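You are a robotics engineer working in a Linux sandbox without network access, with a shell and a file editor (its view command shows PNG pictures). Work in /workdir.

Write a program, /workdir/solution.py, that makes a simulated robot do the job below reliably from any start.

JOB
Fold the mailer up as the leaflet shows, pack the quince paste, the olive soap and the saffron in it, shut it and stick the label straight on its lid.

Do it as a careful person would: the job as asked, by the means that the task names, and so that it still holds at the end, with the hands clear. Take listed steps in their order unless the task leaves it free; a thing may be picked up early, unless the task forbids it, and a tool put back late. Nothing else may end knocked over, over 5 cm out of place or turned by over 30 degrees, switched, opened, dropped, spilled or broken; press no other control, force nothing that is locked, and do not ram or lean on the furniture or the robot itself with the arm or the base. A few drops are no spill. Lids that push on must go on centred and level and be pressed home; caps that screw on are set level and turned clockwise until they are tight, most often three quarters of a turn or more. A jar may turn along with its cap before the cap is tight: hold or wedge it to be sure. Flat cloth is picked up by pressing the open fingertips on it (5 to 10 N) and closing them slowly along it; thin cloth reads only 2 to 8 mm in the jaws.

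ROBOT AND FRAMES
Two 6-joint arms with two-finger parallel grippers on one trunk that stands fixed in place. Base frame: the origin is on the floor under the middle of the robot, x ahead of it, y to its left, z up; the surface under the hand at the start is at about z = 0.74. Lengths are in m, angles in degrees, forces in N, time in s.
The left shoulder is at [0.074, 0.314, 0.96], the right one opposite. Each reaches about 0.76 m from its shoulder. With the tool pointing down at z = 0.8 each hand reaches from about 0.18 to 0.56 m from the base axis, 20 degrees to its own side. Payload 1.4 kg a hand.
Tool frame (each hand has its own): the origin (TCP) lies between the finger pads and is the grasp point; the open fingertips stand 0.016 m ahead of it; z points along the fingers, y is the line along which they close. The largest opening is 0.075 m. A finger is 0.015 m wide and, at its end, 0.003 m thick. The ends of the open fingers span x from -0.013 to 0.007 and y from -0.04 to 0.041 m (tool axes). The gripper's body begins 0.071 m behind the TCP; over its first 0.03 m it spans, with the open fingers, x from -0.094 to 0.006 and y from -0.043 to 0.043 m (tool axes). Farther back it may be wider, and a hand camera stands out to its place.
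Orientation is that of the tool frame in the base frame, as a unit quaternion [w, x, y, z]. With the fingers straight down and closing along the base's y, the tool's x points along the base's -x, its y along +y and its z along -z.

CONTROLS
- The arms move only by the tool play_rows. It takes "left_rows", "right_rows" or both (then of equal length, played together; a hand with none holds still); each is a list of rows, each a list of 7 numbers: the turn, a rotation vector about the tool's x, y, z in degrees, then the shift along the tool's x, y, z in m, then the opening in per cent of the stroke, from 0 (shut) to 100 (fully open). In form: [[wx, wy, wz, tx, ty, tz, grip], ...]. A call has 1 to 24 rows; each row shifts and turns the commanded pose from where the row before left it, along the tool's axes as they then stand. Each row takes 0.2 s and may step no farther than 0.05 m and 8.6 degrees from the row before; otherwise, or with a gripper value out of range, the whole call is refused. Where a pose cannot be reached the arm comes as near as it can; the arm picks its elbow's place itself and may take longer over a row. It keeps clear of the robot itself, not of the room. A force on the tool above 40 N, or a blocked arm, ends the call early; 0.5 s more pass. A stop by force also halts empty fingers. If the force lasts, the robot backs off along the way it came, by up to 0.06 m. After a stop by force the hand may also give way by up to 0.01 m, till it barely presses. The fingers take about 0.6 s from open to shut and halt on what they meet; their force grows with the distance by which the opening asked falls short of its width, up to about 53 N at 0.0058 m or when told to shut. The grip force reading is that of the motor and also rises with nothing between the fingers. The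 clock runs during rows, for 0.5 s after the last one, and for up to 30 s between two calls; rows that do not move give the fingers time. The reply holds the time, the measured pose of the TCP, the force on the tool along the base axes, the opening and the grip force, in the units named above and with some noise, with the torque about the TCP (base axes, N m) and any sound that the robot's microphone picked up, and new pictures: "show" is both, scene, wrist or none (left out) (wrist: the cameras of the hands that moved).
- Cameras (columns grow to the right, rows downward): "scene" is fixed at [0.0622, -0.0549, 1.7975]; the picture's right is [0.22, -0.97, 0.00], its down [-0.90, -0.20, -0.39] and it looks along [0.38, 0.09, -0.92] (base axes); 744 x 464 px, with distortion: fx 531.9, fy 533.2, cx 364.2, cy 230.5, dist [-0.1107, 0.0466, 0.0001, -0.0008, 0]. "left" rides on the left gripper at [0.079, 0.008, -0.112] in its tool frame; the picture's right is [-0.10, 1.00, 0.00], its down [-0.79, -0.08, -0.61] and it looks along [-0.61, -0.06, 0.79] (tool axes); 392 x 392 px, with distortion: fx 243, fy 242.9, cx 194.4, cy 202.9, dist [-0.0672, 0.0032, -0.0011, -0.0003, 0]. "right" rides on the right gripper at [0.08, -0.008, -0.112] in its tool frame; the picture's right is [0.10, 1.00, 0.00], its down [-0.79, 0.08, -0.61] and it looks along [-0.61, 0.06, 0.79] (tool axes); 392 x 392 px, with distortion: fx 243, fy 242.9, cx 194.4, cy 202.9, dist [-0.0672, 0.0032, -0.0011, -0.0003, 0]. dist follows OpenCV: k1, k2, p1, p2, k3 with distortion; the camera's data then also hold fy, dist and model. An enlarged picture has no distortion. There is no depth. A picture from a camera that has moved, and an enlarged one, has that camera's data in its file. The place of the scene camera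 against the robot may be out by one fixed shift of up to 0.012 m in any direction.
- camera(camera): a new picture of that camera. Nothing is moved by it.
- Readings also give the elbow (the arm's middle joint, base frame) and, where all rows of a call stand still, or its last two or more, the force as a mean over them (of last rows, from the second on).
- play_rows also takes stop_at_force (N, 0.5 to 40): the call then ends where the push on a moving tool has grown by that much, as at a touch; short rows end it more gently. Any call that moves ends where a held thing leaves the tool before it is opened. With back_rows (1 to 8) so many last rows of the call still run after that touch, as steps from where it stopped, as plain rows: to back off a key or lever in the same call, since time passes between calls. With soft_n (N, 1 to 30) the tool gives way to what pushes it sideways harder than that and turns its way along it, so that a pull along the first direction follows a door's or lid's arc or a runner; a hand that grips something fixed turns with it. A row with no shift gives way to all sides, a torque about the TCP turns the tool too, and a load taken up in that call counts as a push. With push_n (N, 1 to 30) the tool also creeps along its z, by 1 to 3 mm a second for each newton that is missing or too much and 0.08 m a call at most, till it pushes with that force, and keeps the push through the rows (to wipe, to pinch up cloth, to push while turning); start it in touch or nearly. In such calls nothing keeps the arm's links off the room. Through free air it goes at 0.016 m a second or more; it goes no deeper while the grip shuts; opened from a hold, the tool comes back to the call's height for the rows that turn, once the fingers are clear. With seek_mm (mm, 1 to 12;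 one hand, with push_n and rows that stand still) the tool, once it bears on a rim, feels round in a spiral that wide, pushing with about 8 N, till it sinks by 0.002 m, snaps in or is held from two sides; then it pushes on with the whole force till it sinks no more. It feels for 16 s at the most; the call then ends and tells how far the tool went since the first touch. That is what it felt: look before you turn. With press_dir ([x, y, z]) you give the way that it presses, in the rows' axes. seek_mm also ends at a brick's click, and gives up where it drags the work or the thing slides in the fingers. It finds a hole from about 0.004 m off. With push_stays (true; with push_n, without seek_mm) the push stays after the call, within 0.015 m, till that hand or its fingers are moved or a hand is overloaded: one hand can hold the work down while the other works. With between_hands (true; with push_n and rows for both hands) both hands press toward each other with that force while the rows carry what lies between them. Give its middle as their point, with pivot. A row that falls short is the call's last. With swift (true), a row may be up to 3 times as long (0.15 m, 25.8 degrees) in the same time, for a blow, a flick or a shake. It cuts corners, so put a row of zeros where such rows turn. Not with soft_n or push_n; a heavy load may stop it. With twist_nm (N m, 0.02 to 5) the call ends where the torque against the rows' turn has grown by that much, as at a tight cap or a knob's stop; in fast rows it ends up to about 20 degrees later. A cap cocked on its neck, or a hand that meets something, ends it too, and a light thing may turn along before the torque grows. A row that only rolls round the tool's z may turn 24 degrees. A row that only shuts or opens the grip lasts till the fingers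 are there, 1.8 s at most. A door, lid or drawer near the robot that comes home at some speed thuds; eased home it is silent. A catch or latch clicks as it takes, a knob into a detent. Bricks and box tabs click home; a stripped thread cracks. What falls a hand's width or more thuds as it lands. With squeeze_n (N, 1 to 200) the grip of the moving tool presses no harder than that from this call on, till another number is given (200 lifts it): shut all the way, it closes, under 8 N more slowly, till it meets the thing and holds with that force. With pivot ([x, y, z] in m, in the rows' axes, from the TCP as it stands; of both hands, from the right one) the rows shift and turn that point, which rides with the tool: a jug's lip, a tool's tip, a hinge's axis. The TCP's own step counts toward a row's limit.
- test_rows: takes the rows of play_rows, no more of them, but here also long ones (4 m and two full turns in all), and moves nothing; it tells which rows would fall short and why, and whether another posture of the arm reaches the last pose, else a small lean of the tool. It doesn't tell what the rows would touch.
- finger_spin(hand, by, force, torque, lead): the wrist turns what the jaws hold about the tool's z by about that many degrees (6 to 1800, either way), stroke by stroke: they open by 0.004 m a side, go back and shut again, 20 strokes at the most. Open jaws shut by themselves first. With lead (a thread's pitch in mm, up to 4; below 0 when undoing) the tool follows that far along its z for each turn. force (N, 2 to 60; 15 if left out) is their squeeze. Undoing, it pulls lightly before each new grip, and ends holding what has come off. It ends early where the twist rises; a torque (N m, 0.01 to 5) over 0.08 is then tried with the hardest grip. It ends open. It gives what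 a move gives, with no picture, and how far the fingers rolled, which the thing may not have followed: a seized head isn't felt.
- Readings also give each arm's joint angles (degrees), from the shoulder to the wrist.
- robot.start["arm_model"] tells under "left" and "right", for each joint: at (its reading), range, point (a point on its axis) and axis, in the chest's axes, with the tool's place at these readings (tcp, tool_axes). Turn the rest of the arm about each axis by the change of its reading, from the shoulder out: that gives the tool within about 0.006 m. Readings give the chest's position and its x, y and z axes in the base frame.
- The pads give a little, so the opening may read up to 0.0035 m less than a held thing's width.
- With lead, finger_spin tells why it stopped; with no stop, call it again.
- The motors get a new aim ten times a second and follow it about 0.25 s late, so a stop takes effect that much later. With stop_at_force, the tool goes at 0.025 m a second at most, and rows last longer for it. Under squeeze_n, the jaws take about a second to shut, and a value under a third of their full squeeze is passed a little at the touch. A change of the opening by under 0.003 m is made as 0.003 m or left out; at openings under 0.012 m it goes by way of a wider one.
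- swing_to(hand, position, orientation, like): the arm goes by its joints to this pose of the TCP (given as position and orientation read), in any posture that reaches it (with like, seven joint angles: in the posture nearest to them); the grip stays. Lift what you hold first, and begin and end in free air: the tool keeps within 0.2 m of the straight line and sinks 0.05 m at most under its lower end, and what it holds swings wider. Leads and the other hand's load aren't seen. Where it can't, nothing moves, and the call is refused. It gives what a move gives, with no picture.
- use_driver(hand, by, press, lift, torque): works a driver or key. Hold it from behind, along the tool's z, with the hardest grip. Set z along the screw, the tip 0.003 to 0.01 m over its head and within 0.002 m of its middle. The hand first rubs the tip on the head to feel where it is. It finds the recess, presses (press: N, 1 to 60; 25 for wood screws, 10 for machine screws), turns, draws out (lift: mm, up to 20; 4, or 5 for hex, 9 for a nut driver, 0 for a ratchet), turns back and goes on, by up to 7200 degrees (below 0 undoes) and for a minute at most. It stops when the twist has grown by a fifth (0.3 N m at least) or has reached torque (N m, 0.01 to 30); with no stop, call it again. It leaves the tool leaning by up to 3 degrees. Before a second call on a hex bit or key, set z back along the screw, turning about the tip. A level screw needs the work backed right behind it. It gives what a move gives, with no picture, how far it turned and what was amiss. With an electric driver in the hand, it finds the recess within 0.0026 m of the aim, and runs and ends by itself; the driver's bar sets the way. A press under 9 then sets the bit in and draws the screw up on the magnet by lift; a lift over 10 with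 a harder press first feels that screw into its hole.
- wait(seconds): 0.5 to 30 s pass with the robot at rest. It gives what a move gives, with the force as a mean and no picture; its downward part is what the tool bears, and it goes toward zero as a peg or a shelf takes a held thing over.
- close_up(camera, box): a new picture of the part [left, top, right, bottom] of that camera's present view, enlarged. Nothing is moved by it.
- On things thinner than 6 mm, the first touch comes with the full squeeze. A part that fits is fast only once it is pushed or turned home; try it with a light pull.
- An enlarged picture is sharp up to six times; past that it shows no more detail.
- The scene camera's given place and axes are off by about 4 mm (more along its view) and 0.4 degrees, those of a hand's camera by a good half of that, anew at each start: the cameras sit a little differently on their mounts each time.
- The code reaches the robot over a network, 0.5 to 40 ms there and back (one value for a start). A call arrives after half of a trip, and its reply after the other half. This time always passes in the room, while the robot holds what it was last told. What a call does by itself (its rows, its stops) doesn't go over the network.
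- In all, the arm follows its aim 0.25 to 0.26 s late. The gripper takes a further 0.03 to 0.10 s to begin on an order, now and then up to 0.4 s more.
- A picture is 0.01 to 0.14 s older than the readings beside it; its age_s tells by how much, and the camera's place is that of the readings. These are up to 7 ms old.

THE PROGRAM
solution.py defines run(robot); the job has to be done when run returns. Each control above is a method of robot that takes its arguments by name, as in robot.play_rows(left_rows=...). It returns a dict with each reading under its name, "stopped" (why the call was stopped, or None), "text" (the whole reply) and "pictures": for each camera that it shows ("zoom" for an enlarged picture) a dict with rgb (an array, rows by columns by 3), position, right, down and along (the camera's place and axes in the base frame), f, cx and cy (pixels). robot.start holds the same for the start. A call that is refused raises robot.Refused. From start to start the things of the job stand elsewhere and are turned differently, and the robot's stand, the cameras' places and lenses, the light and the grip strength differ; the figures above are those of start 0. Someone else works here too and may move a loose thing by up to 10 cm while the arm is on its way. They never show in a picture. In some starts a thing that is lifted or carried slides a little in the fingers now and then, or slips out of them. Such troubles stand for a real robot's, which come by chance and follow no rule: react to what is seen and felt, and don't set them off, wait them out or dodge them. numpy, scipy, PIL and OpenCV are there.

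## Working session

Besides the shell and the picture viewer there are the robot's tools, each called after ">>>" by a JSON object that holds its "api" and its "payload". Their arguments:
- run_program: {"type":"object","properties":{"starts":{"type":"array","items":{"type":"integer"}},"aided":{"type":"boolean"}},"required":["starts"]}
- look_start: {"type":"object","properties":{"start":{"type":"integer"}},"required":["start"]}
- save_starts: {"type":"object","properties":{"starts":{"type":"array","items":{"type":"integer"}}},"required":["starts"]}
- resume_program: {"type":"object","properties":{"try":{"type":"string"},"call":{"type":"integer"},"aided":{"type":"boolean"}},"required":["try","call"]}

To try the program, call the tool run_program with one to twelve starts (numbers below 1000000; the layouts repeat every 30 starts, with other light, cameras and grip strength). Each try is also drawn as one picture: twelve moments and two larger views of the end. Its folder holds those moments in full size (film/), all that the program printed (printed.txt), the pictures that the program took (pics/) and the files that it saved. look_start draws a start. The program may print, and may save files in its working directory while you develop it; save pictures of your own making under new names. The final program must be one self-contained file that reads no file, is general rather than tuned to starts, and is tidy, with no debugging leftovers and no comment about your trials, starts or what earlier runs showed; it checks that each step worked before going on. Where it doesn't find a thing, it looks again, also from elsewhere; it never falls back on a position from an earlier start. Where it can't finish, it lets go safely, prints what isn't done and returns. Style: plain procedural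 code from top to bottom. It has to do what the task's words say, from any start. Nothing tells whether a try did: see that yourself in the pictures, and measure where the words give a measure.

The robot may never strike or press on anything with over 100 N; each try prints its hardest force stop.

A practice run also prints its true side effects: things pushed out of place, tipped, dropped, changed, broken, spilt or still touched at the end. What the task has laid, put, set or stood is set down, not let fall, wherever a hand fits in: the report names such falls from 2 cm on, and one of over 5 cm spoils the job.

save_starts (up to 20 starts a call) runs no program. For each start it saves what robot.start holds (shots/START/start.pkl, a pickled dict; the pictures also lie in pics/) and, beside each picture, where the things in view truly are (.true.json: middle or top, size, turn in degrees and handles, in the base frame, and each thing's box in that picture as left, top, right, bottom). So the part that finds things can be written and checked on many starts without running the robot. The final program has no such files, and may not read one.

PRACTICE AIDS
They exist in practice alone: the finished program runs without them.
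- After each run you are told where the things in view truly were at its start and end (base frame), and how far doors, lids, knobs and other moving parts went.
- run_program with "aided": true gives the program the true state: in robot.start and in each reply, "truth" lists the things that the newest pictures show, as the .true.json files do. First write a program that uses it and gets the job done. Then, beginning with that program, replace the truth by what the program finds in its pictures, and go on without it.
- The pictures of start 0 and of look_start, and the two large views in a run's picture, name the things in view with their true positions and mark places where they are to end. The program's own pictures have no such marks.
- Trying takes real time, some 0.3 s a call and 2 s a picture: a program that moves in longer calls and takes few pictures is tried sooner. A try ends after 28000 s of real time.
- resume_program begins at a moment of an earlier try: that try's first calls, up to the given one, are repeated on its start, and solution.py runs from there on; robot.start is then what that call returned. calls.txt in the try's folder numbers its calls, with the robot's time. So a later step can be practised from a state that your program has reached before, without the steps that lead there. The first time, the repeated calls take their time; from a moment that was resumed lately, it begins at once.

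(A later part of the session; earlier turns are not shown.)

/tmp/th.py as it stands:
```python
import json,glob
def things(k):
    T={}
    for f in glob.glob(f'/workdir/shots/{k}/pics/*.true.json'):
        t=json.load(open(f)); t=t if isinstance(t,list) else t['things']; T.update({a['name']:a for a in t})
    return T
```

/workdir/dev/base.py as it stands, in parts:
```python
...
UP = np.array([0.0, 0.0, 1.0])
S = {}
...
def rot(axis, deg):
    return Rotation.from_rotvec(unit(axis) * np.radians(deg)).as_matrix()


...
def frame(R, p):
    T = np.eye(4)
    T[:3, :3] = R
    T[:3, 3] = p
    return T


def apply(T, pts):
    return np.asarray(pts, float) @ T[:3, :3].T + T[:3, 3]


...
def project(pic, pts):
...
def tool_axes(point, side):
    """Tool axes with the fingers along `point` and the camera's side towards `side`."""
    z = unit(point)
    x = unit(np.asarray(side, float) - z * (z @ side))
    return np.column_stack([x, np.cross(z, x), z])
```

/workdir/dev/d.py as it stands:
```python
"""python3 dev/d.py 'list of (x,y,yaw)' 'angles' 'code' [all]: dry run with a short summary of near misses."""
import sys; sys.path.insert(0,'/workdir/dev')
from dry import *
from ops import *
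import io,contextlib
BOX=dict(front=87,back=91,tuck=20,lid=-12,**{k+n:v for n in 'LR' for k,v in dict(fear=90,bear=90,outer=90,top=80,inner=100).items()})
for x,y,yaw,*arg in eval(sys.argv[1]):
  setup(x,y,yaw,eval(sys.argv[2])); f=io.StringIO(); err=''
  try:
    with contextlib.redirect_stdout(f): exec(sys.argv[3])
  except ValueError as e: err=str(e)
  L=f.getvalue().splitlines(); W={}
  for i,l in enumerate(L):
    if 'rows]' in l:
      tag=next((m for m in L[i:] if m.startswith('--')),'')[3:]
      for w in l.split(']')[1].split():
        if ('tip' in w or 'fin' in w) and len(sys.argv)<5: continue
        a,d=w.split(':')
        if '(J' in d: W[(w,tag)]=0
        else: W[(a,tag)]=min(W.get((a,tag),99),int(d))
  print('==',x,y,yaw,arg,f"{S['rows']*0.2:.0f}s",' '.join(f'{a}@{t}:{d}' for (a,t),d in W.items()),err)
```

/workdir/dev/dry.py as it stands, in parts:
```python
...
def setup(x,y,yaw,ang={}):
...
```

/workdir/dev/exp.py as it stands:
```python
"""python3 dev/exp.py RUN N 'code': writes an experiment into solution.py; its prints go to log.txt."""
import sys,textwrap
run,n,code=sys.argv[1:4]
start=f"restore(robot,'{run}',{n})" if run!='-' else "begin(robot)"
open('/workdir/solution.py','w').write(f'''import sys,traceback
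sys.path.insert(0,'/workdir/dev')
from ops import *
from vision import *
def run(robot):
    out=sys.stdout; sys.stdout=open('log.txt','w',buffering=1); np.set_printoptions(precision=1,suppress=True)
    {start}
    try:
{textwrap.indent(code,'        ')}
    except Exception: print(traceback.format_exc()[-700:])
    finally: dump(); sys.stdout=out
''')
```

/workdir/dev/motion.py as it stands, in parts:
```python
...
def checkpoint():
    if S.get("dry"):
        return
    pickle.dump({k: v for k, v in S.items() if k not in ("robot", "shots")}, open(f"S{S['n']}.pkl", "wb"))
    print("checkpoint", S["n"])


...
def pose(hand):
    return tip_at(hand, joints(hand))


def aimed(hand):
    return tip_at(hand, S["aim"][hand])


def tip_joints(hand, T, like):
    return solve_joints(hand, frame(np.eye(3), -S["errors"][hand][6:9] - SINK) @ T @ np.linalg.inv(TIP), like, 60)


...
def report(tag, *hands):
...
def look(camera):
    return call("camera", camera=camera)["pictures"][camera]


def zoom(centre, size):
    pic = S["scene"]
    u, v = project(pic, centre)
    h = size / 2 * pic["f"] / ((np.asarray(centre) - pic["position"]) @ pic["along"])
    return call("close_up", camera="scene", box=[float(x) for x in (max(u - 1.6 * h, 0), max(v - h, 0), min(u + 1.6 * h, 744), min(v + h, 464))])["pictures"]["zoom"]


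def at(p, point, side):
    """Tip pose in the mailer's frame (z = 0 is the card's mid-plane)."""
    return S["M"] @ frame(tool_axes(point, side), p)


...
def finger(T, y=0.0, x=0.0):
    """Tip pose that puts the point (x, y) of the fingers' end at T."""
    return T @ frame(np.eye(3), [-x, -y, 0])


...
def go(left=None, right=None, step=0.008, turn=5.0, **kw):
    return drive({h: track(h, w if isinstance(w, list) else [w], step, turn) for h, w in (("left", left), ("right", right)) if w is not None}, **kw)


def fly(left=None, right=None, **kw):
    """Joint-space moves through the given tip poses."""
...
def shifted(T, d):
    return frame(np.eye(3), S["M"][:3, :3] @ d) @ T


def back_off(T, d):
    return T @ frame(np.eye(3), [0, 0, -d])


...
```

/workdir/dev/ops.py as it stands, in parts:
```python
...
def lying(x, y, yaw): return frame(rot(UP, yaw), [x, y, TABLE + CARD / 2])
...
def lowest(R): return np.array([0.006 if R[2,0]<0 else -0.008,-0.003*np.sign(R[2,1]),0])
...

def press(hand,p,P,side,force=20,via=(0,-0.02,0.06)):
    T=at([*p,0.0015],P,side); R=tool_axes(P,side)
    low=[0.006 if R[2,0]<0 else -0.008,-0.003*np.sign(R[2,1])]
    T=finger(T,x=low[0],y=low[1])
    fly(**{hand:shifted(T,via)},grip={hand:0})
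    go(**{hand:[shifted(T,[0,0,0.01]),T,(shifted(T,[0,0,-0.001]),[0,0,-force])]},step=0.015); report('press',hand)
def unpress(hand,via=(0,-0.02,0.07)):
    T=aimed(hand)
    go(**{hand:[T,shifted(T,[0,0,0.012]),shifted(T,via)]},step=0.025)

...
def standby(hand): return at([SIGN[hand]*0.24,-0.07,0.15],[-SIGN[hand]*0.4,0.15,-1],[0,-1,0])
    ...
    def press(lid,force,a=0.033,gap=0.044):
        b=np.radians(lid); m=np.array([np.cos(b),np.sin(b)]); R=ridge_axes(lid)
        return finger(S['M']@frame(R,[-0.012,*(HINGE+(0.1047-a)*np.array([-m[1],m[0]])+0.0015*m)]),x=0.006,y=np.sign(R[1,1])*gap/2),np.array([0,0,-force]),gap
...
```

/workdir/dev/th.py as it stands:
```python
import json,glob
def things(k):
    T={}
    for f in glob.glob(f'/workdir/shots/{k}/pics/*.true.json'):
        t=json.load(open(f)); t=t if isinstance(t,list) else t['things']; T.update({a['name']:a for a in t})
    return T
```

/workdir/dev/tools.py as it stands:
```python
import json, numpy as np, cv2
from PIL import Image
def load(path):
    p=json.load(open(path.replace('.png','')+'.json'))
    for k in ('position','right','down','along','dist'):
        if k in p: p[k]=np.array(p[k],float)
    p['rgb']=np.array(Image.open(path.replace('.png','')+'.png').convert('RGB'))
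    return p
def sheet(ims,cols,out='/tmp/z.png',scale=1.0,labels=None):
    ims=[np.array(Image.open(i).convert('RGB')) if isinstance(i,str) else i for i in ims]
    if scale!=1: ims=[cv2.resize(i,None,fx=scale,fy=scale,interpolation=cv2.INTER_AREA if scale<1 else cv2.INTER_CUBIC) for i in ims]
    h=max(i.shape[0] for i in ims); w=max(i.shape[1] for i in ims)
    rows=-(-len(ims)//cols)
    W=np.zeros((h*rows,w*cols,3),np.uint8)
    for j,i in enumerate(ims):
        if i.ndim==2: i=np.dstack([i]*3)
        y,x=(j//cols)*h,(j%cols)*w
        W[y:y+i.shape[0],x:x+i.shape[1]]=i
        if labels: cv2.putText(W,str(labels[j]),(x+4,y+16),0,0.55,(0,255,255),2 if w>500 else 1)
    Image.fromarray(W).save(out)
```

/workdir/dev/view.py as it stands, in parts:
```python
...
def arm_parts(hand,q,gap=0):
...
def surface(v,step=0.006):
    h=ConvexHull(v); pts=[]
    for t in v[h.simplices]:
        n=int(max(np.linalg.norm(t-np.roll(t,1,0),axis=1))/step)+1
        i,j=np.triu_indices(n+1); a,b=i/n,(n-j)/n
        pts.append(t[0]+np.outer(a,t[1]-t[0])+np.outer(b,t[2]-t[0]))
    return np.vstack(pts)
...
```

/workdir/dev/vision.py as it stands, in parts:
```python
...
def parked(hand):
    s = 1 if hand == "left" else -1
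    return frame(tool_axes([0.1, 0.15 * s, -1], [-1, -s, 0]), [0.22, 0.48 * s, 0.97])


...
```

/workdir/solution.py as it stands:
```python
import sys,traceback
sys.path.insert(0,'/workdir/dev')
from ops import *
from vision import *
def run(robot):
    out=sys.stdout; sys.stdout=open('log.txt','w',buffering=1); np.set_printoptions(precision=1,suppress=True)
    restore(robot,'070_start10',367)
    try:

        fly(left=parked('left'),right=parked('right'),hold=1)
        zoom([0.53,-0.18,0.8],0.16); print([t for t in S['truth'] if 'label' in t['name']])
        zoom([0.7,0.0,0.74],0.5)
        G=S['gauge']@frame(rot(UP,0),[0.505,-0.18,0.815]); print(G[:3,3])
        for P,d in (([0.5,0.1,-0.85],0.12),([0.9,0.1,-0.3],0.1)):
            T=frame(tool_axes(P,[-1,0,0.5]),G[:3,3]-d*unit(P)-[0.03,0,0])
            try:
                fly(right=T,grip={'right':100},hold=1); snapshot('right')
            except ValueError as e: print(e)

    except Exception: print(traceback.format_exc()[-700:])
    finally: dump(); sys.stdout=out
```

View /tmp/z.png

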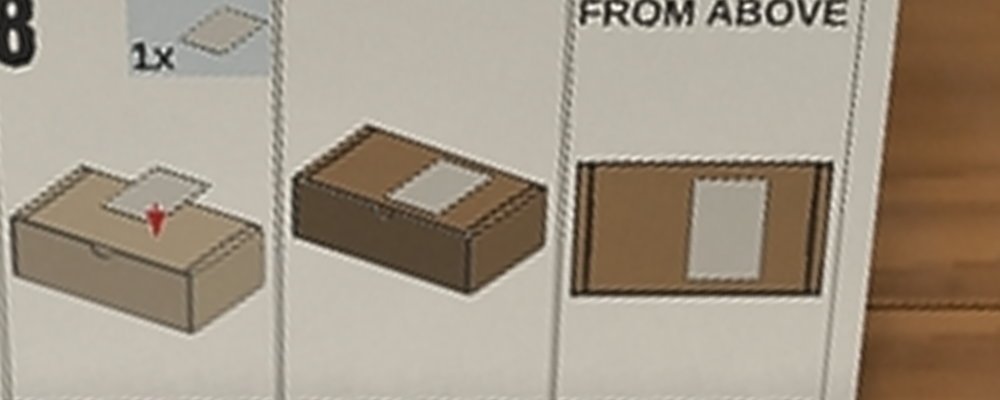

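```bash
cd /workdir; python3 - <<'E'
import sys; sys.path.insert(0,'dev')
from tools import *
from base import *
import glob
f=sorted(glob.glob('runs/071_start10/pics/*zoom.png'))[-2]
p=load(f)
c=np.array([0.505,-0.18,0.815])
t=np.arange(-0.08,0.08,0.0004)
X,Y=np.meshgrid(t,t)
g=np.stack([c[0]-Y,c[1]-X,0*X+0.815],-1)
px=project(p,g).astype(np.float32)
im=cv2.remap(p['rgb'],px[...,0],px[...,1],cv2.INTER_CUBIC)
h=load(glob.glob('runs/071_start10/pics/*right.png')[-1])['rgb'][70:190,90:210]
h=cv2.resize(h,(400,400),interpolation=cv2.INTER_CUBIC)
Image.fromarray(np.hstack([im,h])).save('/tmp/z.png')
E
cat > /tmp/lab.py <<'E'
import sys; sys.path.insert(0,'/workdir/dev')
from dry import *
from ops import *
from th import things
setup(0.405,0.1,-90)
def grasp(p,psi,cam):
    R=rot([1,0,0],-p)@rot(UP,psi)
    return frame(R@tool_axes([0,1,0],[cam,0,0]),[0,-0.032,0.003])
def margin(T):
    best=-99
    for roll in (-80,80,0):
        q,m=tip_joints('right',T,np.array([0,40,85,-30,90,roll]))
        if m<1e-3:
            lo,hi=S['arm']['right']['range'].T; 
            pl=min(np.maximum(s[:,0]-0.157,np.abs(s[:,2]-0.87)-0.025).min() for n,v in arm_parts('right',q,0.02).items() if n!='upper' for s in [surface(v,0.03)])
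            best=max(best,min((q-lo).min(),(hi-q).min(),q[2]-20,pl*1000-15))
    return best
print('place',[(p,psi,round(margin(lying(0.405,0.1,-90)@frame(np.eye(3),[0.019,0,0.07])@grasp(p,psi,1)))) for p in (20,30,40) for psi in (-15,0,15,30)])
for k in range(30):
    t=things(k)['label']; L=frame(rot(UP,t['yaw']),t['centre'])
    print(k,t['centre'][:2],t['yaw'],[[round(min(margin(back_off(L@grasp(p,psi,1),d)) for d in (0,0.03))) for psi in (-30,-15,0,15)] for p in (20,30,40)])
E
python3 /tmp/lab.py | sed 's/-99/x/g'
```

```text
place [(20, -15, 6), (20, 0, -10), (20, 15, -22), (20, 30, -36), (30, -15, 22), (30, 0, 10), (30, 15, 7), (30, 30, 2), (40, -15, 32), (40, 0, 28), (40, 15, 24), (40, 30, 31)]
0 [0.535, -0.246] -104.0 [[17, 30, 24, 8], [25, 36, 35, 25], [32, 43, 43, 32]]
1 [0.525, -0.192] -91.0 [[21, 33, 16, 4], [27, 41, 30, 22], [34, 47, 38, 30]]
2 [0.568, -0.28] -63.0 [[5, 7, 14, 3], [20, 16, 9, x], [18, 14, 6, x]]
3 [0.534, -0.229] -91.0 [[25, 26, 12, 3], [30, 39, 27, 21], [36, 46, 35, 29]]
4 [0.507, -0.228] -84.0 [[29, 8, -3, x], [33, 27, 18, 15], [38, 34, 26, 23]]
5 [0.622, -0.203] -125.0 [[x, 18, 27, 41], [x, 14, 35, 48], [x, x, 44, 56]]
6 [0.565, -0.252] -50.0 [[1, 11, 4, x], [13, 7, x, x], [9, 3, x, x]]
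7 [0.498, -0.23] -95.0 [[19, 24, -1, x], [26, 36, 23, 14], [33, 43, 30, 22]]
8 [0.528, -0.358] -87.0 [[12, 3, 1, 10], [31, 22, 19, 16], [34, 29, 23, 14]]
9 [0.496, -0.203] -109.0 [[15, 20, 26, 0], [24, 29, 40, 25], [32, 38, 47, 31]]
10 [0.505, -0.18] -90.0 [[20, 25, 3, -6], [26, 40, 27, 18], [33, 46, 35, 26]]
11 [0.59, -0.222] -112.0 [[15, 24, 39, 26], [24, 32, 45, 45], [22, 40, 52, 52]]
12 [0.624, -0.209] -103.0 [[19, 33, 39, 25], [26, 38, 49, 44], [33, 45, 53, 47]]
13 [0.572, -0.291] -78.0 [[18, 11, 10, 18], [31, 27, 23, 16], [32, 27, 22, 13]]
14 [0.419, -0.346] -72.0 [[x, x, x, x], [x, x, x, x], [2, 0, 0, x]]
15 [0.398, -0.232] -119.0 [[8, -1, -9, -20], [16, 9, 0, -3], [20, 24, 13, 14]]
16 [0.413, -0.236] -74.0 [[-33, x, x, x], [-3, -12, x, x], [14, 8, 3, 5]]
17 [0.539, -0.303] -65.0 [[x, 0, 13, x], [20, 16, 8, x], [18, 13, 4, x]]
18 [0.488, -0.302] -61.0 [[x, x, -1, x], [2, 9, 0, x], [14, 9, x, x]]
19 [0.513, -0.293] -74.0 [[2, x, x, 13], [23, 16, 15, 8], [29, 23, 17, 6]]
20 [0.552, -0.162] -125.0 [[x, 17, 21, 32], [x, 19, 31, 40], [x, 16, 41, 50]]
21 [0.602, -0.193] -57.0 [[15, 16, 17, 9], [22, 19, 13, 3], [20, 16, 10, 0]]
22 [0.617, -0.183] -106.0 [[16, 27, 43, 29], [24, 34, 49, 48], [8, 42, 55, 53]]
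23 [0.508, -0.225] -81.0 [[25, 5, x, x], [36, 25, 17, 15], [40, 32, 25, 23]]
24 [0.508, -0.248] -110.0 [[15, 23, 29, 6], [24, 31, 36, 22], [32, 40, 42, 29]]
25 [0.53, -0.228] -73.0 [[16, 5, 2, 9], [34, 24, 20, 18], [36, 31, 25, 16]]
26 [0.571, -0.328] -115.0 [[18, 30, 30, 15], [25, 36, 45, 33], [32, 43, 52, 41]]
27 [0.476, -0.173] -111.0 [[12, 18, 24, -4], [18, 27, 35, 28], [18, 37, 44, 34]]
28 [0.524, -0.251] -105.0 [[17, 28, 23, 6], [24, 35, 33, 22], [32, 43, 41, 29]]
29 [0.568, -0.162] -91.0 [[22, 37, 26, 15], [28, 42, 43, 34], [34, 47, 48, 42]]
```

View /tmp/z.png

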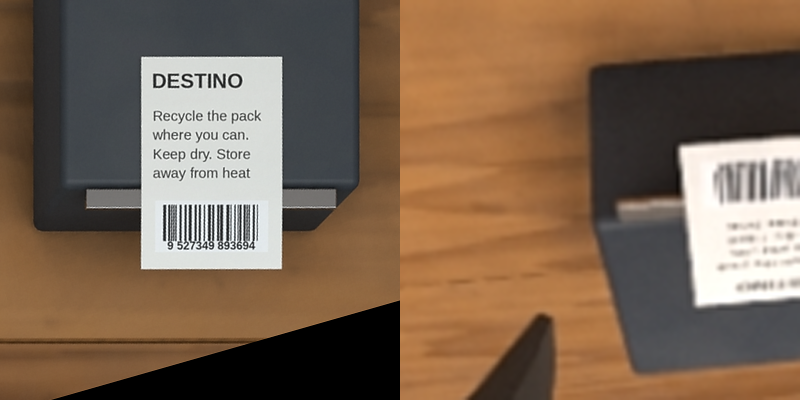

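```bash
cd /workdir; cat >> dev/ops.py <<'E'
def label_grip(pitch,turn,cam=1,depth=0.013,rise=0.003):
    return frame(rot([1,0,0],-pitch)@rot(UP,turn)@tool_axes([0,1,0],[cam,0,0]),[0,-0.042+depth,rise])
def label_state(tag,p):
    if S.get('dry'): return print('--',tag)
    zoom(p,0.16); r=S['reply']; print(S['n'],tag,[(t['centre'],t['yaw'],t['tilt'],t['size'],t['foot_top_z']) for t in S['truth'] if t['name']=='label'],r['right_opening'],r['right_grasp_force'],r['right_ft_force'],(pose('right')-aimed('right'))[:3,3]*1000)
def take_label(L,pitch=30,turn=-15):
    T=L@label_grip(pitch,turn); u=L[:3,1]; back=lambda d,z: frame(np.eye(3),-d*u+z*UP)@T
    fly(right=back(0.04,0.03),grip={'right':45}); go(right=[back(0.025,0),T],step=0.01,hold=1); label_state('at',L[:3,3])
    go(right=T,grip={'right':0},squeeze_n=15,hold=2); label_state('shut',L[:3,3])
    for d,z in ((-0.003,0.012),(-0.008,0.03),(-0.01,0.055),(0,0.09)):
        go(right=back(d,z),step=0.004,hold=1); label_state('peel',L[:3,3]+z*UP); look('right')
E
python3 dev/exp.py 070_start10 367 "
fly(left=parked('left'),hold=1)
zoom([0.53,-0.18,0.8],0.16); t=next(t for t in S['truth'] if t['name']=='label')
L=S['gauge']@frame(rot(UP,t['yaw']),t['centre']); S['L']=L
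take_label(L); checkpoint()
"
```

```text
(no output)
```

>>> {"api": "resume_program", "payload": {"try": "070_start10", "call": 367, "aided": true}}

```text
start 10: the program ran to its end; ended at 690 s after 19 calls; force stops 0; side effects: parcel label is still touched; picture: runs/072_start10/film.png
truly, at the start (base frame, m): mailer middle [0.517, 0.128, 0.741], turned 13.0 degrees; quince paste middle [0.433, 0.536, 0.749], turned 103.0 degrees; mailer inside top [0.516, 0.132, 0.743], turned 13.0 degrees; olive soap middle [0.586, 0.528, 0.749], turned -175.0 degrees; saffron middle [0.407, -0.254, 0.748], turned -112.0 degrees; label middle [0.505, -0.18, 0.815], turned -90.0 degrees; mailer left inner wall middle [0.325, 0.085, 0.741], turned to 0.0 degrees (shut 90.0, open 0.0); mailer left wall top middle [0.359, 0.092, 0.741], turned to 0.0 degrees (shut 90.0, open 0.0); mailer left lid wing middle [0.376, 0.272, 0.741], turned to 0.0 degrees (shut 90.0, open 0.0); mailer left front ear middle [0.425, 0.02, 0.741], turned to -0.0 degrees (shut 90.0, open 0.0); mailer left back ear middle [0.387, 0.186, 0.741], turned to 0.0 degrees (shut 90.0, open 0.0); mailer left outer wall middle [0.394, 0.1, 0.741], turned to -0.0 degrees (shut 90.0, open 0.0); mailer lid middle [0.479, 0.295, 0.741], turned to -0.0 degrees (shut 90.0, open 0.0); mailer tuck flap middle [0.462, 0.374, 0.741], turned to -0.0 degrees (shut 90.0, open 0.0); mailer back wall middle [0.498, 0.212, 0.741], turned to -0.0 degrees (shut 90.0, open 0.0); mailer front wall middle [0.536, 0.044, 0.741], turned to 0.0 degrees (shut 90.0, open 0.0)
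truly, at the end (base frame, m): label middle [0.501, -0.179, 0.887], turned -89.0 degrees; label feeder middle [0.546, -0.18, 0.777], turned -90.0 degrees; mailer right wall top middle [0.404, 0.012, 0.807], turned to 79.4 degrees (shut 90.0, open 0.0); mailer right outer wall middle [0.404, 0.009, 0.774], turned to 89.7 degrees (shut 90.0, open 0.0); mailer right inner wall middle [0.404, 0.016, 0.776], turned to 99.9 degrees (shut 90.0, open 0.0); mailer lid middle [0.405, 0.103, 0.804], turned to 91.4 degrees (shut 90.0, open 0.0); mailer back wall middle [0.458, 0.102, 0.774], turned to 91.1 degrees (shut 90.0, open 0.0); mailer tuck flap middle [0.353, 0.103, 0.773], turned to 88.2 degrees (shut 90.0, open 0.0); mailer front wall middle [0.35, 0.103, 0.774], turned to 89.3 degrees (shut 90.0, open 0.0); mailer left lid wing middle [0.407, 0.181, 0.781], turned to 98.4 degrees (shut 90.0, open 0.0); mailer left wall top middle [0.405, 0.193, 0.807], turned to 81.1 degrees (shut 90.0, open 0.0); mailer left inner wall middle [0.405, 0.189, 0.776], turned to 98.2 degrees (shut 90.0, open 0.0); mailer left outer wall middle [0.405, 0.196, 0.774], turned to 89.6 degrees (shut 90.0, open 0.0)
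truly, parts that move: mailer left inner wall turns from 90 (shut) to 0 (open) degrees: 0 at the start, 0 to 98.2 on the way, 98.2 at the end; mailer left wall top turns from 90 (shut) to 0 (open) degrees: 0 at the start, 0 to 81.1 on the way, 81.1 at the end; mailer left lid wing turns from 90 (shut) to 0 (open) degrees: 0 at the start, 0 to 98.4 on the way, 98.4 at the end; mailer left front ear turns from 90 (shut) to 0 (open) degrees: -0 at the start, -0 to 89.5 on the way, 89.5 at the end; mailer left back ear turns from 90 (shut) to 0 (open) degrees: 0 at the start, 0 to 0 on the way, 0 at the end; mailer left outer wall turns from 90 (shut) to 0 (open) degrees: -0 at the start, -0 to 89.6 on the way, 89.6 at the end; mailer lid turns from 90 (shut) to 0 (open) degrees: -0 at the start, -0 to 91.4 on the way, 91.4 at the end; mailer tuck flap turns from 90 (shut) to 0 (open) degrees: -0 at the start, -0 to 88.2 on the way, 88.2 at the end
```

```bash
cd /workdir; /tmp/l; python3 - <<'E'
import sys,glob; sys.path.insert(0,'dev')
from tools import *
d=sorted(glob.glob('runs/*'))[-1]
z=sorted(glob.glob(d+'/pics/*zoom.png'))[-6:]; h=sorted(glob.glob(d+'/pics/*right.png'))[-3:]
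sheet(z+h,3,scale=0.6)
E
```

```text
/workdir/runs/072_start10
372 at [([0.505, -0.18, 0.815], -90.0, 0, [0.056, 0.084, 0.0], [0.814, 0.816])] 0.0341 0.1 [-1.8, -0.8, 1.3] [-1.7 -3.3 -5.7]
374 shut [([0.508, -0.179, 0.822], -89.0, 0, [0.056, 0.084, 0.0], [0.815, 0.829])] 0.0005 27.3 [-3.2, -1.4, 4.4] [ 2.6 -1.5  5.4]
376 peel [([0.508, -0.179, 0.824], -89.0, 8, [0.056, 0.084, 0.0], [0.815, 0.834])] 0.0005 27.2 [-0.1, -0.6, -2.8] [-0.4 -2.4 -1.3]
379 peel [([0.511, -0.179, 0.833], -89.0, 24, [0.056, 0.084, 0.0], [0.815, 0.85])] 0.0005 27.3 [-1.2, 0.6, -2.8] [-0.5 -3.3 -3. ]
382 peel [([0.51, -0.178, 0.852], -89.0, 35, [0.056, 0.084, 0.0], [0.828, 0.875])] 0.0005 27.3 [0.0, -0.8, -2.4] [-0.6 -2.5 -3.4]
385 peel [([0.501, -0.179, 0.887], -89.0, 35, [0.056, 0.084, 0.0], [0.863, 0.91])] 0.0005 27.7 [0.4, -1.0, -1.9] [-0.3 -1.  -3.6]
checkpoint 386

12 pics
```

View /tmp/z.png

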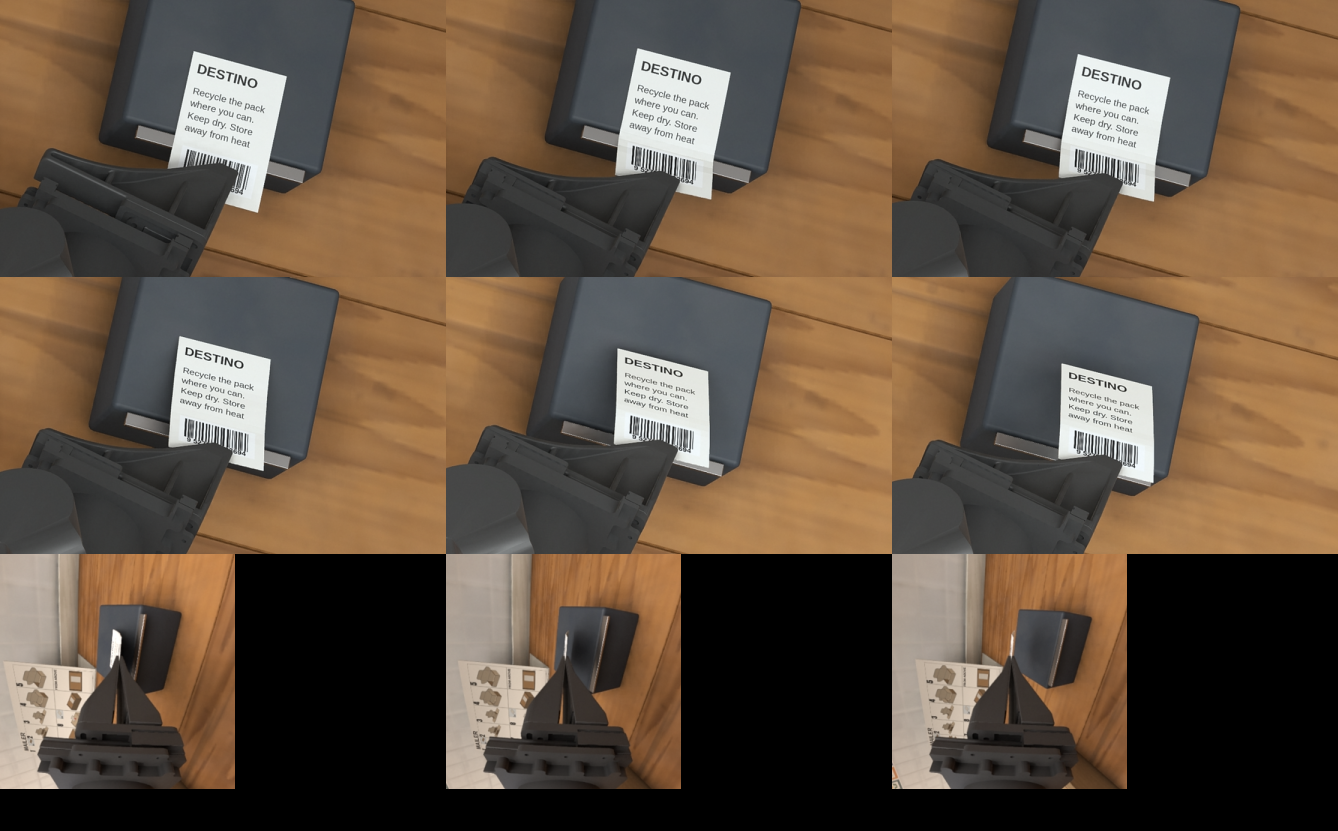

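```bash
cd /workdir; cat >> dev/ops.py <<'E'
LID=0.064; LABEL_X=0.019
def lay_label(pitch=30,turn=-15):
    G=label_grip(0,turn,rise=0)
    def held(b,z=0.0,p=None):
        """the label's far end on the lid, its chord b degrees up"""
        far=np.array([LABEL_X,0.042,LID+z]); R=rot([1,0,0],-b)
        return S['M']@frame(rot([1,0,0],-(p or b))@G[:3,:3],far+R@(G[:3,3]-[0,0.042,0]))
    c=apply(S['M'],[LABEL_X,0,LID])
    fly(right=held(pitch,0.04),hold=1); label_state('above',c)
    go(right=held(pitch,0.004),step=0.008,hold=1); label_state('near',c)
    go(right=[held(b,0,max(b,26)) for b in (pitch,20,12,6)],step=0.004,hold=1); label_state('laid',c); look('right'); checkpoint()
    press('left',(LABEL_X,0.016,),[0.6,-0.25,-0.8],[-1,0.3,0],7,(0,0,0.04),LID); label_state('held',c)
    T=aimed('right'); go(right=T,grip={'right':8},hold=2); label_state('opened',c); look('right')
    for d in (0.008,0.016,0.03,0.05):
        go(right=shifted(T,[0,-d,0.002]),step=0.004); label_state('out',c); look('right')
E
python3 - <<'E'
s=open('/workdir/dev/ops.py').read()
s=s.replace("def press(hand,p,P,side,force=20,via=(0,-0.02,0.06)):\n    T=at([*p,0.0015],P,side)","def press(hand,p,P,side,force=20,via=(0,-0.02,0.06),z=0.0015):\n    T=at([*p,z],P,side)")
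open('/workdir/dev/ops.py','w').write(s)
E
python3 dev/d.py "[(0.405,0.103,-90)]" "{**BOX,'lid':90,'tuck':90,'wingL':95,'wingR':95}" "lay_label()" all
python3 dev/exp.py 072_start10 386 "
S['M']=S['gauge']@lying(0.405,0.103,-90)
lay_label(); checkpoint()
"
```

```text
== 0.405 0.103 -90 [] 20s r.tip1/lid@laid:-3 r.tip1/front@laid:-4 r.tip1/tuck@laid:-4 r.tip1/front@press:-4 r.tip1/tuck@press:-3 ARMS.tip-1/root-1@press:35 ARMS.tip1/tip-1@press:34 ARMS.tip-1/tip-1@press:20 ARMS.fin-1/tip-1@press:17 ARMS.tip-1/tip-1@opened:35 r.yoke/plate@out:-8 r.wrist/plate@out:-1 r.cam/plate@out:4 r.nose/plate@out:2 
```

```bash
cd /workdir; sed -i 's/for b in (pitch,20,12,6)\]/for b in (pitch,20,12,8)]/; s/for d in (0.008,0.016,0.03,0.05):/for d,z in ((0.008,0.002),(0.016,0.002),(0.026,0.004),(0.03,0.03)):/; s/shifted(T,\[0,-d,0.002\])/shifted(T,[0,-d,z])/' dev/ops.py; python3 dev/d.py "[(0.405,0.103,-90)]" "{**BOX,'lid':90,'tuck':90,'wingL':95,'wingR':95}" "lay_label()" all
```

```text
== 0.405 0.103 -90 [] 20s r.tip1/lid@laid:-3 r.tip1/front@laid:-4 r.tip1/tuck@laid:-4 r.tip1/front@press:-3 r.tip1/tuck@press:-3 ARMS.tip-1/root-1@press:35 ARMS.tip-1/tip-1@press:20 ARMS.fin-1/tip-1@press:17 ARMS.tip-1/tip-1@opened:34 r.yoke/plate@out:12 r.wrist/plate@out:18 ARMS.upper/wrist@out:31 
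```

>>> {"api": "resume_program", "payload": {"try": "072_start10", "call": 386, "aided": true}}

```text
start 10: the program ran to its end; ended at 710 s after 25 calls; force stops 0; side effects: parcel label is still touched; picture: runs/073_start10/film.png
truly, at the start (base frame, m): mailer middle [0.517, 0.128, 0.741], turned 13.0 degrees; quince paste middle [0.433, 0.536, 0.749], turned 103.0 degrees; mailer inside top [0.516, 0.132, 0.743], turned 13.0 degrees; olive soap middle [0.586, 0.528, 0.749], turned -175.0 degrees; saffron middle [0.407, -0.254, 0.748], turned -112.0 degrees; label middle [0.505, -0.18, 0.815], turned -90.0 degrees; mailer left inner wall middle [0.325, 0.085, 0.741], turned to 0.0 degrees (shut 90.0, open 0.0); mailer left wall top middle [0.359, 0.092, 0.741], turned to 0.0 degrees (shut 90.0, open 0.0); mailer left lid wing middle [0.376, 0.272, 0.741], turned to 0.0 degrees (shut 90.0, open 0.0); mailer left front ear middle [0.425, 0.02, 0.741], turned to -0.0 degrees (shut 90.0, open 0.0); mailer left back ear middle [0.387, 0.186, 0.741], turned to 0.0 degrees (shut 90.0, open 0.0); mailer left outer wall middle [0.394, 0.1, 0.741], turned to -0.0 degrees (shut 90.0, open 0.0); mailer lid middle [0.479, 0.295, 0.741], turned to -0.0 degrees (shut 90.0, open 0.0); mailer tuck flap middle [0.462, 0.374, 0.741], turned to -0.0 degrees (shut 90.0, open 0.0); mailer back wall middle [0.498, 0.212, 0.741], turned to -0.0 degrees (shut 90.0, open 0.0); mailer front wall middle [0.536, 0.044, 0.741], turned to 0.0 degrees (shut 90.0, open 0.0)
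truly, at the end (base frame, m): mailer middle [0.402, 0.102, 0.741], turned -91.0 degrees; label middle [0.405, 0.08, 0.807], turned -91.0 degrees; mailer lid middle [0.402, 0.102, 0.804], turned to 91.4 degrees (shut 90.0, open 0.0); mailer back wall middle [0.455, 0.101, 0.774], turned to 91.1 degrees (shut 90.0, open 0.0); mailer front wall middle [0.348, 0.102, 0.774], turned to 89.3 degrees (shut 90.0, open 0.0); mailer tuck flap middle [0.351, 0.102, 0.773], turned to 88.2 degrees (shut 90.0, open 0.0); mailer right wall top middle [0.401, 0.011, 0.807], turned to 79.4 degrees (shut 90.0, open 0.0); mailer right lid wing middle [0.402, 0.021, 0.78], turned to 93.2 degrees (shut 90.0, open 0.0); mailer right inner wall middle [0.401, 0.015, 0.776], turned to 99.9 degrees (shut 90.0, open 0.0); mailer right outer wall middle [0.4, 0.008, 0.774], turned to 89.7 degrees (shut 90.0, open 0.0); mailer left lid wing middle [0.405, 0.18, 0.781], turned to 98.4 degrees (shut 90.0, open 0.0); mailer left wall top middle [0.404, 0.192, 0.807], turned to 81.1 degrees (shut 90.0, open 0.0); mailer right front ear middle [0.37, 0.012, 0.773], turned to 89.5 degrees (shut 90.0, open 0.0); mailer left inner wall middle [0.404, 0.188, 0.776], turned to 98.2 degrees (shut 90.0, open 0.0); mailer left outer wall middle [0.404, 0.195, 0.774], turned to 89.6 degrees (shut 90.0, open 0.0); mailer left front ear middle [0.373, 0.192, 0.773], turned to 89.5 degrees (shut 90.0, open 0.0)
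truly, parts that move: mailer left inner wall turns from 90 (shut) to 0 (open) degrees: 0 at the start, 0 to 98.2 on the way, 98.2 at the end; mailer left wall top turns from 90 (shut) to 0 (open) degrees: 0 at the start, 0 to 81.1 on the way, 81.1 at the end; mailer left lid wing turns from 90 (shut) to 0 (open) degrees: 0 at the start, 0 to 98.4 on the way, 98.4 at the end; mailer left front ear turns from 90 (shut) to 0 (open) degrees: -0 at the start, -0 to 89.5 on the way, 89.5 at the end; mailer left back ear turns from 90 (shut) to 0 (open) degrees: 0 at the start, 0 to 0 on the way, 0 at the end; mailer left outer wall turns from 90 (shut) to 0 (open) degrees: -0 at the start, -0 to 89.6 on the way, 89.6 at the end; mailer lid turns from 90 (shut) to 0 (open) degrees: -0 at the start, -0 to 91.4 on the way, 91.4 at the end; mailer tuck flap turns from 90 (shut) to 0 (open) degrees: -0 at the start, -0 to 88.2 on the way, 88.2 at the end
```

```bash
cd /workdir; /tmp/l; cat > /tmp/zh <<'E'
#!/usr/bin/env python3
import sys,glob; sys.path.insert(0,'/workdir/dev')
from tools import *
d=sorted(glob.glob('/workdir/runs/*'))[-1]
nz,nh=int(sys.argv[1]),int(sys.argv[2])
z=sorted(glob.glob(d+'/pics/*zoom.png'))[-nz:] if nz else []
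h=sorted(glob.glob(d+'/pics/*right.png')+glob.glob(d+'/pics/*left.png'),key=lambda f:int(f.split('/')[-1].split('_')[0]))[-nh:] if nh else []
ims=[np.array(Image.open(f).convert('RGB')) for f in z]+[cv2.resize(np.array(Image.open(f).convert('RGB'))[110:265,70:318],(744,464),interpolation=cv2.INTER_CUBIC) for f in h]
sheet(ims,3,scale=0.55)
E
chmod +x /tmp/zh; /tmp/zh 6 6
```

```text
/workdir/runs/073_start10
388 above [([0.405, 0.084, 0.851], -89.0, 35, [0.056, 0.084, 0.0], [0.827, 0.875])] 0.0005 26.8 [-0.8, -9.8, 1.2] [-3.6 -1.6 -9. ]
390 near [([0.408, 0.083, 0.823], -89.0, 20, [0.056, 0.084, 0.0], [0.808, 0.839])] 0.0005 27.9 [-0.3, -0.6, 1.0] [-4.8 -2.3 -8.8]
392 laid [([0.406, 0.079, 0.811], -90.0, 3, [0.056, 0.084, 0.0], [0.805, 0.817])] 0.0005 27.9 [-0.5, -3.3, 3.0] [-1.1 -4.9 -0.5]
checkpoint 393
395 press |l p[23, 12, 70] e[0, 0, 3] F[-1, 2, 11] |M [402, 102, 741] -91 t0 back:91 front:89 lid:91 tuck:88 wingL:98 wingR:93
396 held [([0.406, 0.08, 0.811], -91.0, 3, [0.056, 0.084, 0.0], [0.805, 0.817])] 0.0005 28.1 [0.6, -1.0, 1.7] [-0.8 -4.3 -0.5]
398 opened [([0.405, 0.08, 0.808], -91.0, 3, [0.056, 0.084, 0.0], [0.805, 0.812])] 0.0065 0.1 [0.0, -2.4, 2.0] [-1.2 -4.2 -2.5]
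401 out [([0.405, 0.08, 0.807], -91.0, 3, [0.056, 0.084, 0.0], [0.805, 0.808])] 0.0068 0.1 [0.5, 0.2, -1.7] [-2.  -5.7 -3.6]
404 out [([0.405, 0.08, 0.807], -91.0, 3, [0.056, 0.084, 0.0], [0.805, 0.808])] 0.0065 0.0 [2.4, 0.5, -0.3] [ 1.2 -6.6 -3.9]
407 out [([0.405, 0.08, 0.807], -91.0, 3, [0.056, 0.084, 0.0], [0.805, 0.808])] 0.0068 0.1 [0.6, -2.5, 0.0] [-1.  -6.9 -2.8]
410 out [([0.405, 0.08, 0.807], -91.0, 3, [0.056, 0.084, 0.0], [0.805, 0.808])] 0.0068 0.1 [0.6, 1.4, -1.2] [-1.4 -4.1 -6.7]
checkpoint 411

16 pics
```

View /tmp/z.png

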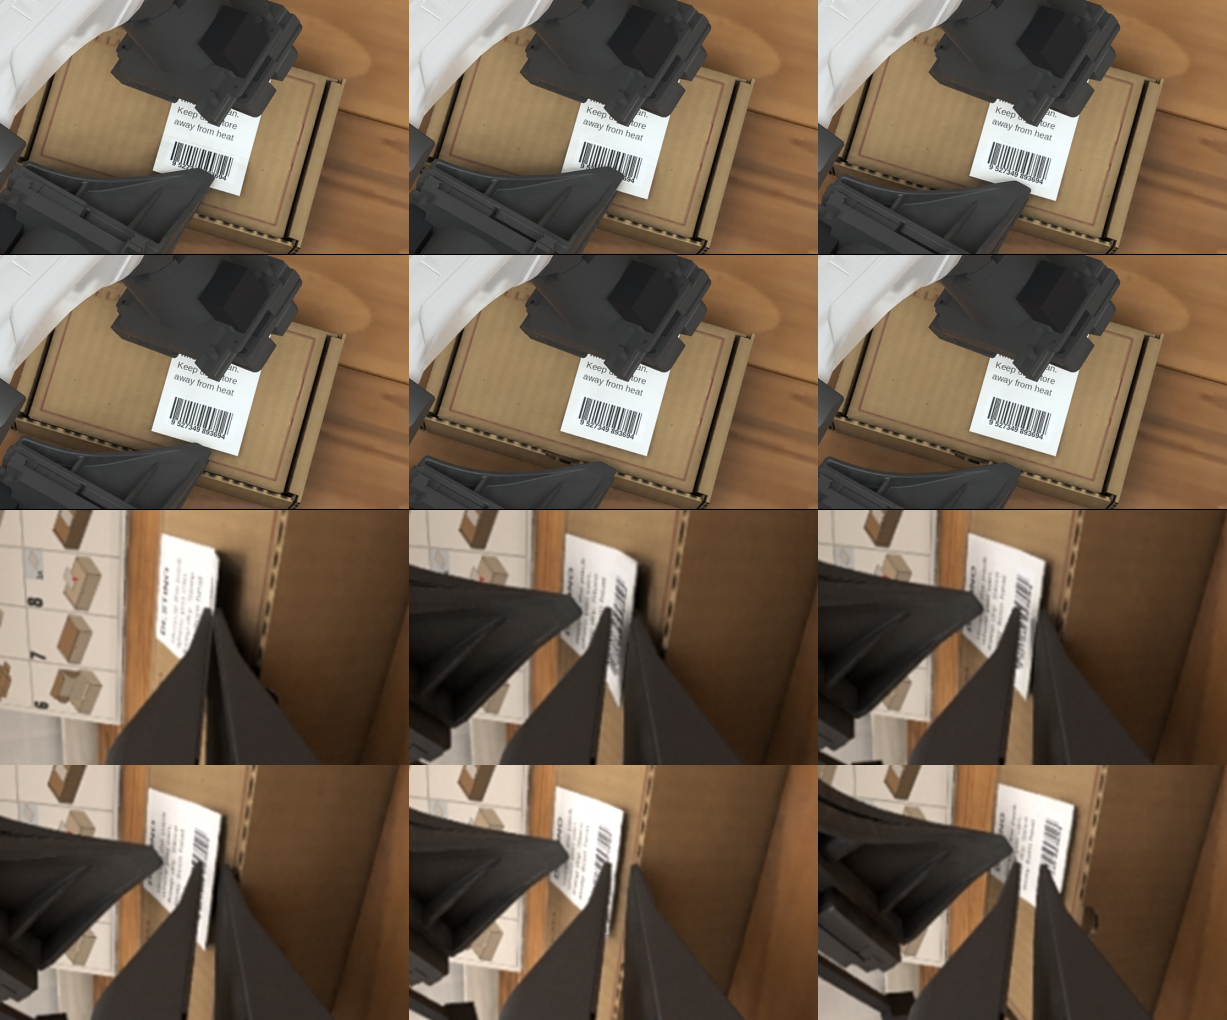

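```bash
cd /workdir; cat >> dev/ops.py <<'E'
def rub_label():
    fly(right=standby('right')); unpress('left',(0,0,0.025))
    P=[0.05,0.25,-1]; T=lambda y,z: finger(at([LABEL_X,y,LID+z],P,[0,-1,0]),x=lowest(tool_axes(P,[0,-1,0]))[0])
    fly(left=T(0.012,0.02),grip={'left':40})
    for y in (0.012,-0.001,-0.013,-0.025,-0.037,0.025,0.037):
        go(left=[T(y,0.008),T(y,0.002),T(y,0),(T(y,-0.001),-8*UP),(T(y,-0.001),-8.1*UP),(T(y,-0.001),-8.2*UP),T(y,0),T(y,0.008)],step=0.012); report('dab','left')
    go(left=T(0,0.05),step=0.02); fly(left=parked('left'),right=parked('right')); label_state('done',apply(S['M'],[0,0,LID]))
E
python3 dev/d.py "[(0.405,0.103,-90)]" "{**BOX,'lid':90,'tuck':90,'wingL':95,'wingR':95}" "from vision import parked; import ops; ops.parked=parked; lay_label(); rub_label()" all
python3 dev/exp.py 073_start10 411 "
import ops; ops.parked=parked; S['M']=S['gauge']@lying(0.402,0.102,-91)
rub_label(); checkpoint()
"
```

```text
== 0.405 0.103 -90 [] 53s r.tip1/lid@laid:-3 r.tip1/front@laid:-4 r.tip1/tuck@laid:-4 r.tip1/front@press:-3 r.tip1/tuck@press:-3 ARMS.tip-1/root-1@press:35 ARMS.tip-1/tip-1@press:20 ARMS.fin-1/tip-1@press:17 ARMS.tip-1/tip-1@opened:34 r.yoke/plate@out:12 r.wrist/plate@out:18 ARMS.upper/wrist@out:31 ARMS.body/body@dab:-12 ARMS.root-1/body@dab:0 
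```

```bash
cd /workdir; sed -i "s/    fly(right=standby('right')); unpress('left',(0,0,0.025))/    fly(right=[standby('right'),parked('right')]); unpress('left',(0,0,0.025))/" dev/ops.py
python3 dev/d.py "[(0.405,0.103,-90)]" "{**BOX,'lid':90,'tuck':90,'wingL':95,'wingR':95}" "from vision import parked; import ops; ops.parked=parked; lay_label(); rub_label()" all
```

```text
== 0.405 0.103 -90 [] 55s r.tip1/lid@laid:-3 r.tip1/front@laid:-4 r.tip1/tuck@laid:-4 r.tip1/front@press:-3 r.tip1/tuck@press:-3 ARMS.tip-1/root-1@press:35 ARMS.tip-1/tip-1@press:20 ARMS.fin-1/tip-1@press:17 ARMS.tip-1/tip-1@opened:34 r.yoke/plate@out:12 r.wrist/plate@out:18 ARMS.upper/wrist@out:31 ARMS.body/body@dab:-12 ARMS.root-1/body@dab:0 
```

>>> {"api": "resume_program", "payload": {"try": "073_start10", "call": 411, "aided": true}}

```text
start 10: the program ran to its end; ended at 746 s after 14 calls; force stops 0; side effects: none; picture: runs/074_start10/film.png
truly, at the start (base frame, m): mailer middle [0.517, 0.128, 0.741], turned 13.0 degrees; quince paste middle [0.433, 0.536, 0.749], turned 103.0 degrees; mailer inside top [0.516, 0.132, 0.743], turned 13.0 degrees; olive soap middle [0.586, 0.528, 0.749], turned -175.0 degrees; saffron middle [0.407, -0.254, 0.748], turned -112.0 degrees; label middle [0.505, -0.18, 0.815], turned -90.0 degrees; mailer left inner wall middle [0.325, 0.085, 0.741], turned to 0.0 degrees (shut 90.0, open 0.0); mailer left wall top middle [0.359, 0.092, 0.741], turned to 0.0 degrees (shut 90.0, open 0.0); mailer left lid wing middle [0.376, 0.272, 0.741], turned to 0.0 degrees (shut 90.0, open 0.0); mailer left front ear middle [0.425, 0.02, 0.741], turned to -0.0 degrees (shut 90.0, open 0.0); mailer left back ear middle [0.387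, 0.186, 0.741], turned to 0.0 degrees (shut 90.0, open 0.0); mailer left outer wall middle [0.394, 0.1, 0.741], turned to -0.0 degrees (shut 90.0, open 0.0); mailer lid middle [0.479, 0.295, 0.741], turned to -0.0 degrees (shut 90.0, open 0.0); mailer tuck flap middle [0.462, 0.374, 0.741], turned to -0.0 degrees (shut 90.0, open 0.0); mailer back wall middle [0.498, 0.212, 0.741], turned to -0.0 degrees (shut 90.0, open 0.0); mailer front wall middle [0.536, 0.044, 0.741], turned to 0.0 degrees (shut 90.0, open 0.0)
truly, at the end (base frame, m): mailer middle [0.402, 0.102, 0.741], turned -91.0 degrees; label middle [0.405, 0.08, 0.806], turned -91.0 degrees; mailer left wall top middle [0.404, 0.192, 0.807], turned to 81.1 degrees (shut 90.0, open 0.0); mailer left front ear middle [0.373, 0.192, 0.773], turned to 89.5 degrees (shut 90.0, open 0.0); mailer left outer wall middle [0.404, 0.195, 0.774], turned to 89.6 degrees (shut 90.0, open 0.0); mailer left inner wall middle [0.404, 0.188, 0.776], turned to 98.2 degrees (shut 90.0, open 0.0); mailer left lid wing middle [0.405, 0.18, 0.781], turned to 98.4 degrees (shut 90.0, open 0.0)
truly, parts that move: mailer left inner wall turns from 90 (shut) to 0 (open) degrees: 0 at the start, 0 to 98.2 on the way, 98.2 at the end; mailer left wall top turns from 90 (shut) to 0 (open) degrees: 0 at the start, 0 to 81.1 on the way, 81.1 at the end; mailer left lid wing turns from 90 (shut) to 0 (open) degrees: 0 at the start, 0 to 98.4 on the way, 98.4 at the end; mailer left front ear turns from 90 (shut) to 0 (open) degrees: -0 at the start, -0 to 89.5 on the way, 89.5 at the end; mailer left back ear turns from 90 (shut) to 0 (open) degrees: 0 at the start, 0 to 0 on the way, 0 at the end; mailer left outer wall turns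 from 90 (shut) to 0 (open) degrees: -0 at the start, -0 to 89.6 on the way, 89.6 at the end; mailer lid turns from 90 (shut) to 0 (open) degrees: -0 at the start, -0 to 91.5 on the way, 91.5 at the end; mailer tuck flap turns from 90 (shut) to 0 (open) degrees: -0 at the start, -0 to 88.2 on the way, 88.1 at the end
```

```bash
cd /workdir; /tmp/l -1
```

```text
/workdir/runs/074_start10
416 dab |l p[21, 17, 73] e[2, -1, 0] F[-2, -3, -2] |M [402, 101, 741] -91 t0 back:91 front:89 lid:92 tuck:88 wingR:93
417 dab |l p[20, 5, 74] e[1, 0, 1] F[-2, -3, -1] |M [402, 101, 741] -91 t0 back:91 front:89 lid:92 tuck:88 wingR:93
418 dab |l p[20, -9, 74] e[1, -2, 1] F[0, 0, -2] |M [402, 102, 741] -91 t0 back:91 front:89 lid:92 tuck:88 wingR:93
419 dab |l p[20, -20, 75] e[2, -1, 2] F[0, -1, -3] |M [402, 102, 741] -91 t0 back:91 front:89 lid:92 tuck:88 wingR:93
420 dab |l p[20, -33, 74] e[1, -2, 1] F[0, 1, -3] |M [402, 102, 741] -91 t0 back:91 front:89 lid:92 tuck:88 wingR:93
421 dab |l p[18, 28, 71] e[-1, -2, -3] F[1, 2, -2] |M [402, 102, 741] -91 t0 back:91 front:89 lid:92 tuck:88 wingR:93
422 dab |l p[18, 41, 72] e[-1, -2, -2] F[-1, -1, -2] |M [402, 102, 741] -91 t0 back:91 front:89 lid:92 tuck:88 wingR:93
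425 done [([0.405, 0.08, 0.806], -91.0, 3, [0.056, 0.084, 0.0], [0.804, 0.808])] 0.0068 0.1 [0.6, -0.6, -1.6] [ 0.9 -3.1  4.5]
checkpoint 425

2 pics
```

View /tmp/z.png

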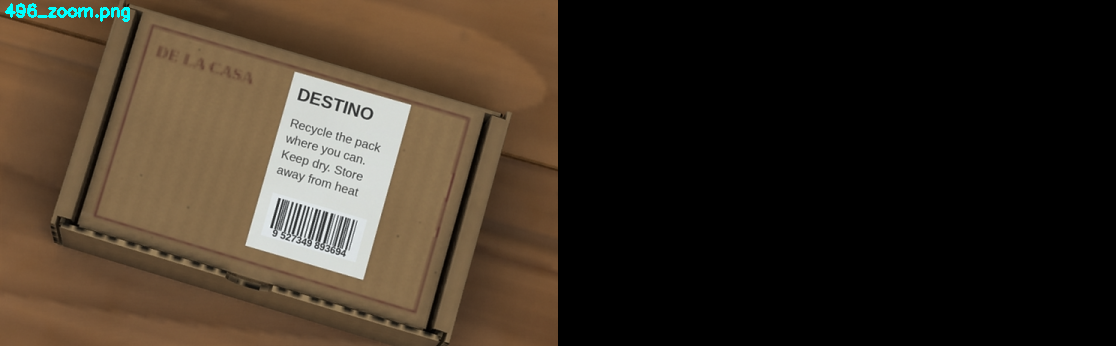

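```bash
cd /workdir
python3 - <<'E'
import sys; sys.path.insert(0,'dev')
from tools import *
from base import *
from th import things
ims=[]
for k in range(30):
    p=load(f'shots/{k}/pics/000_scene.png')
    xs=np.arange(0.95,0.1,-0.005); ys=np.arange(0.8,-0.65,-0.005)
    Y,X=np.meshgrid(ys,xs); px=project(p,np.stack([X,Y,0*X+0.74],-1)).astype(np.float32)
    im=cv2.remap(p['rgb'],px[...,0],px[...,1],cv2.INTER_LINEAR)
    for y in (0.6,0.45,-0.2,-0.45): cv2.line(im,(int((0.8-y)/0.005),0),(int((0.8-y)/0.005),6),(0,255,0),2)
    for x in (0.3,0.6): cv2.line(im,(0,int((0.95-x)/0.005)),(6,int((0.95-x)/0.005)),(0,255,0),2)
    ims.append(im)
sheet(ims,5,labels=list(range(30)))
print(set(n for k in range(30) for n in things(k) if 'mailer' not in n))
E
```

```text
{'olive soap', 'quince paste', 'saffron', 'label', 'label feeder'}
```

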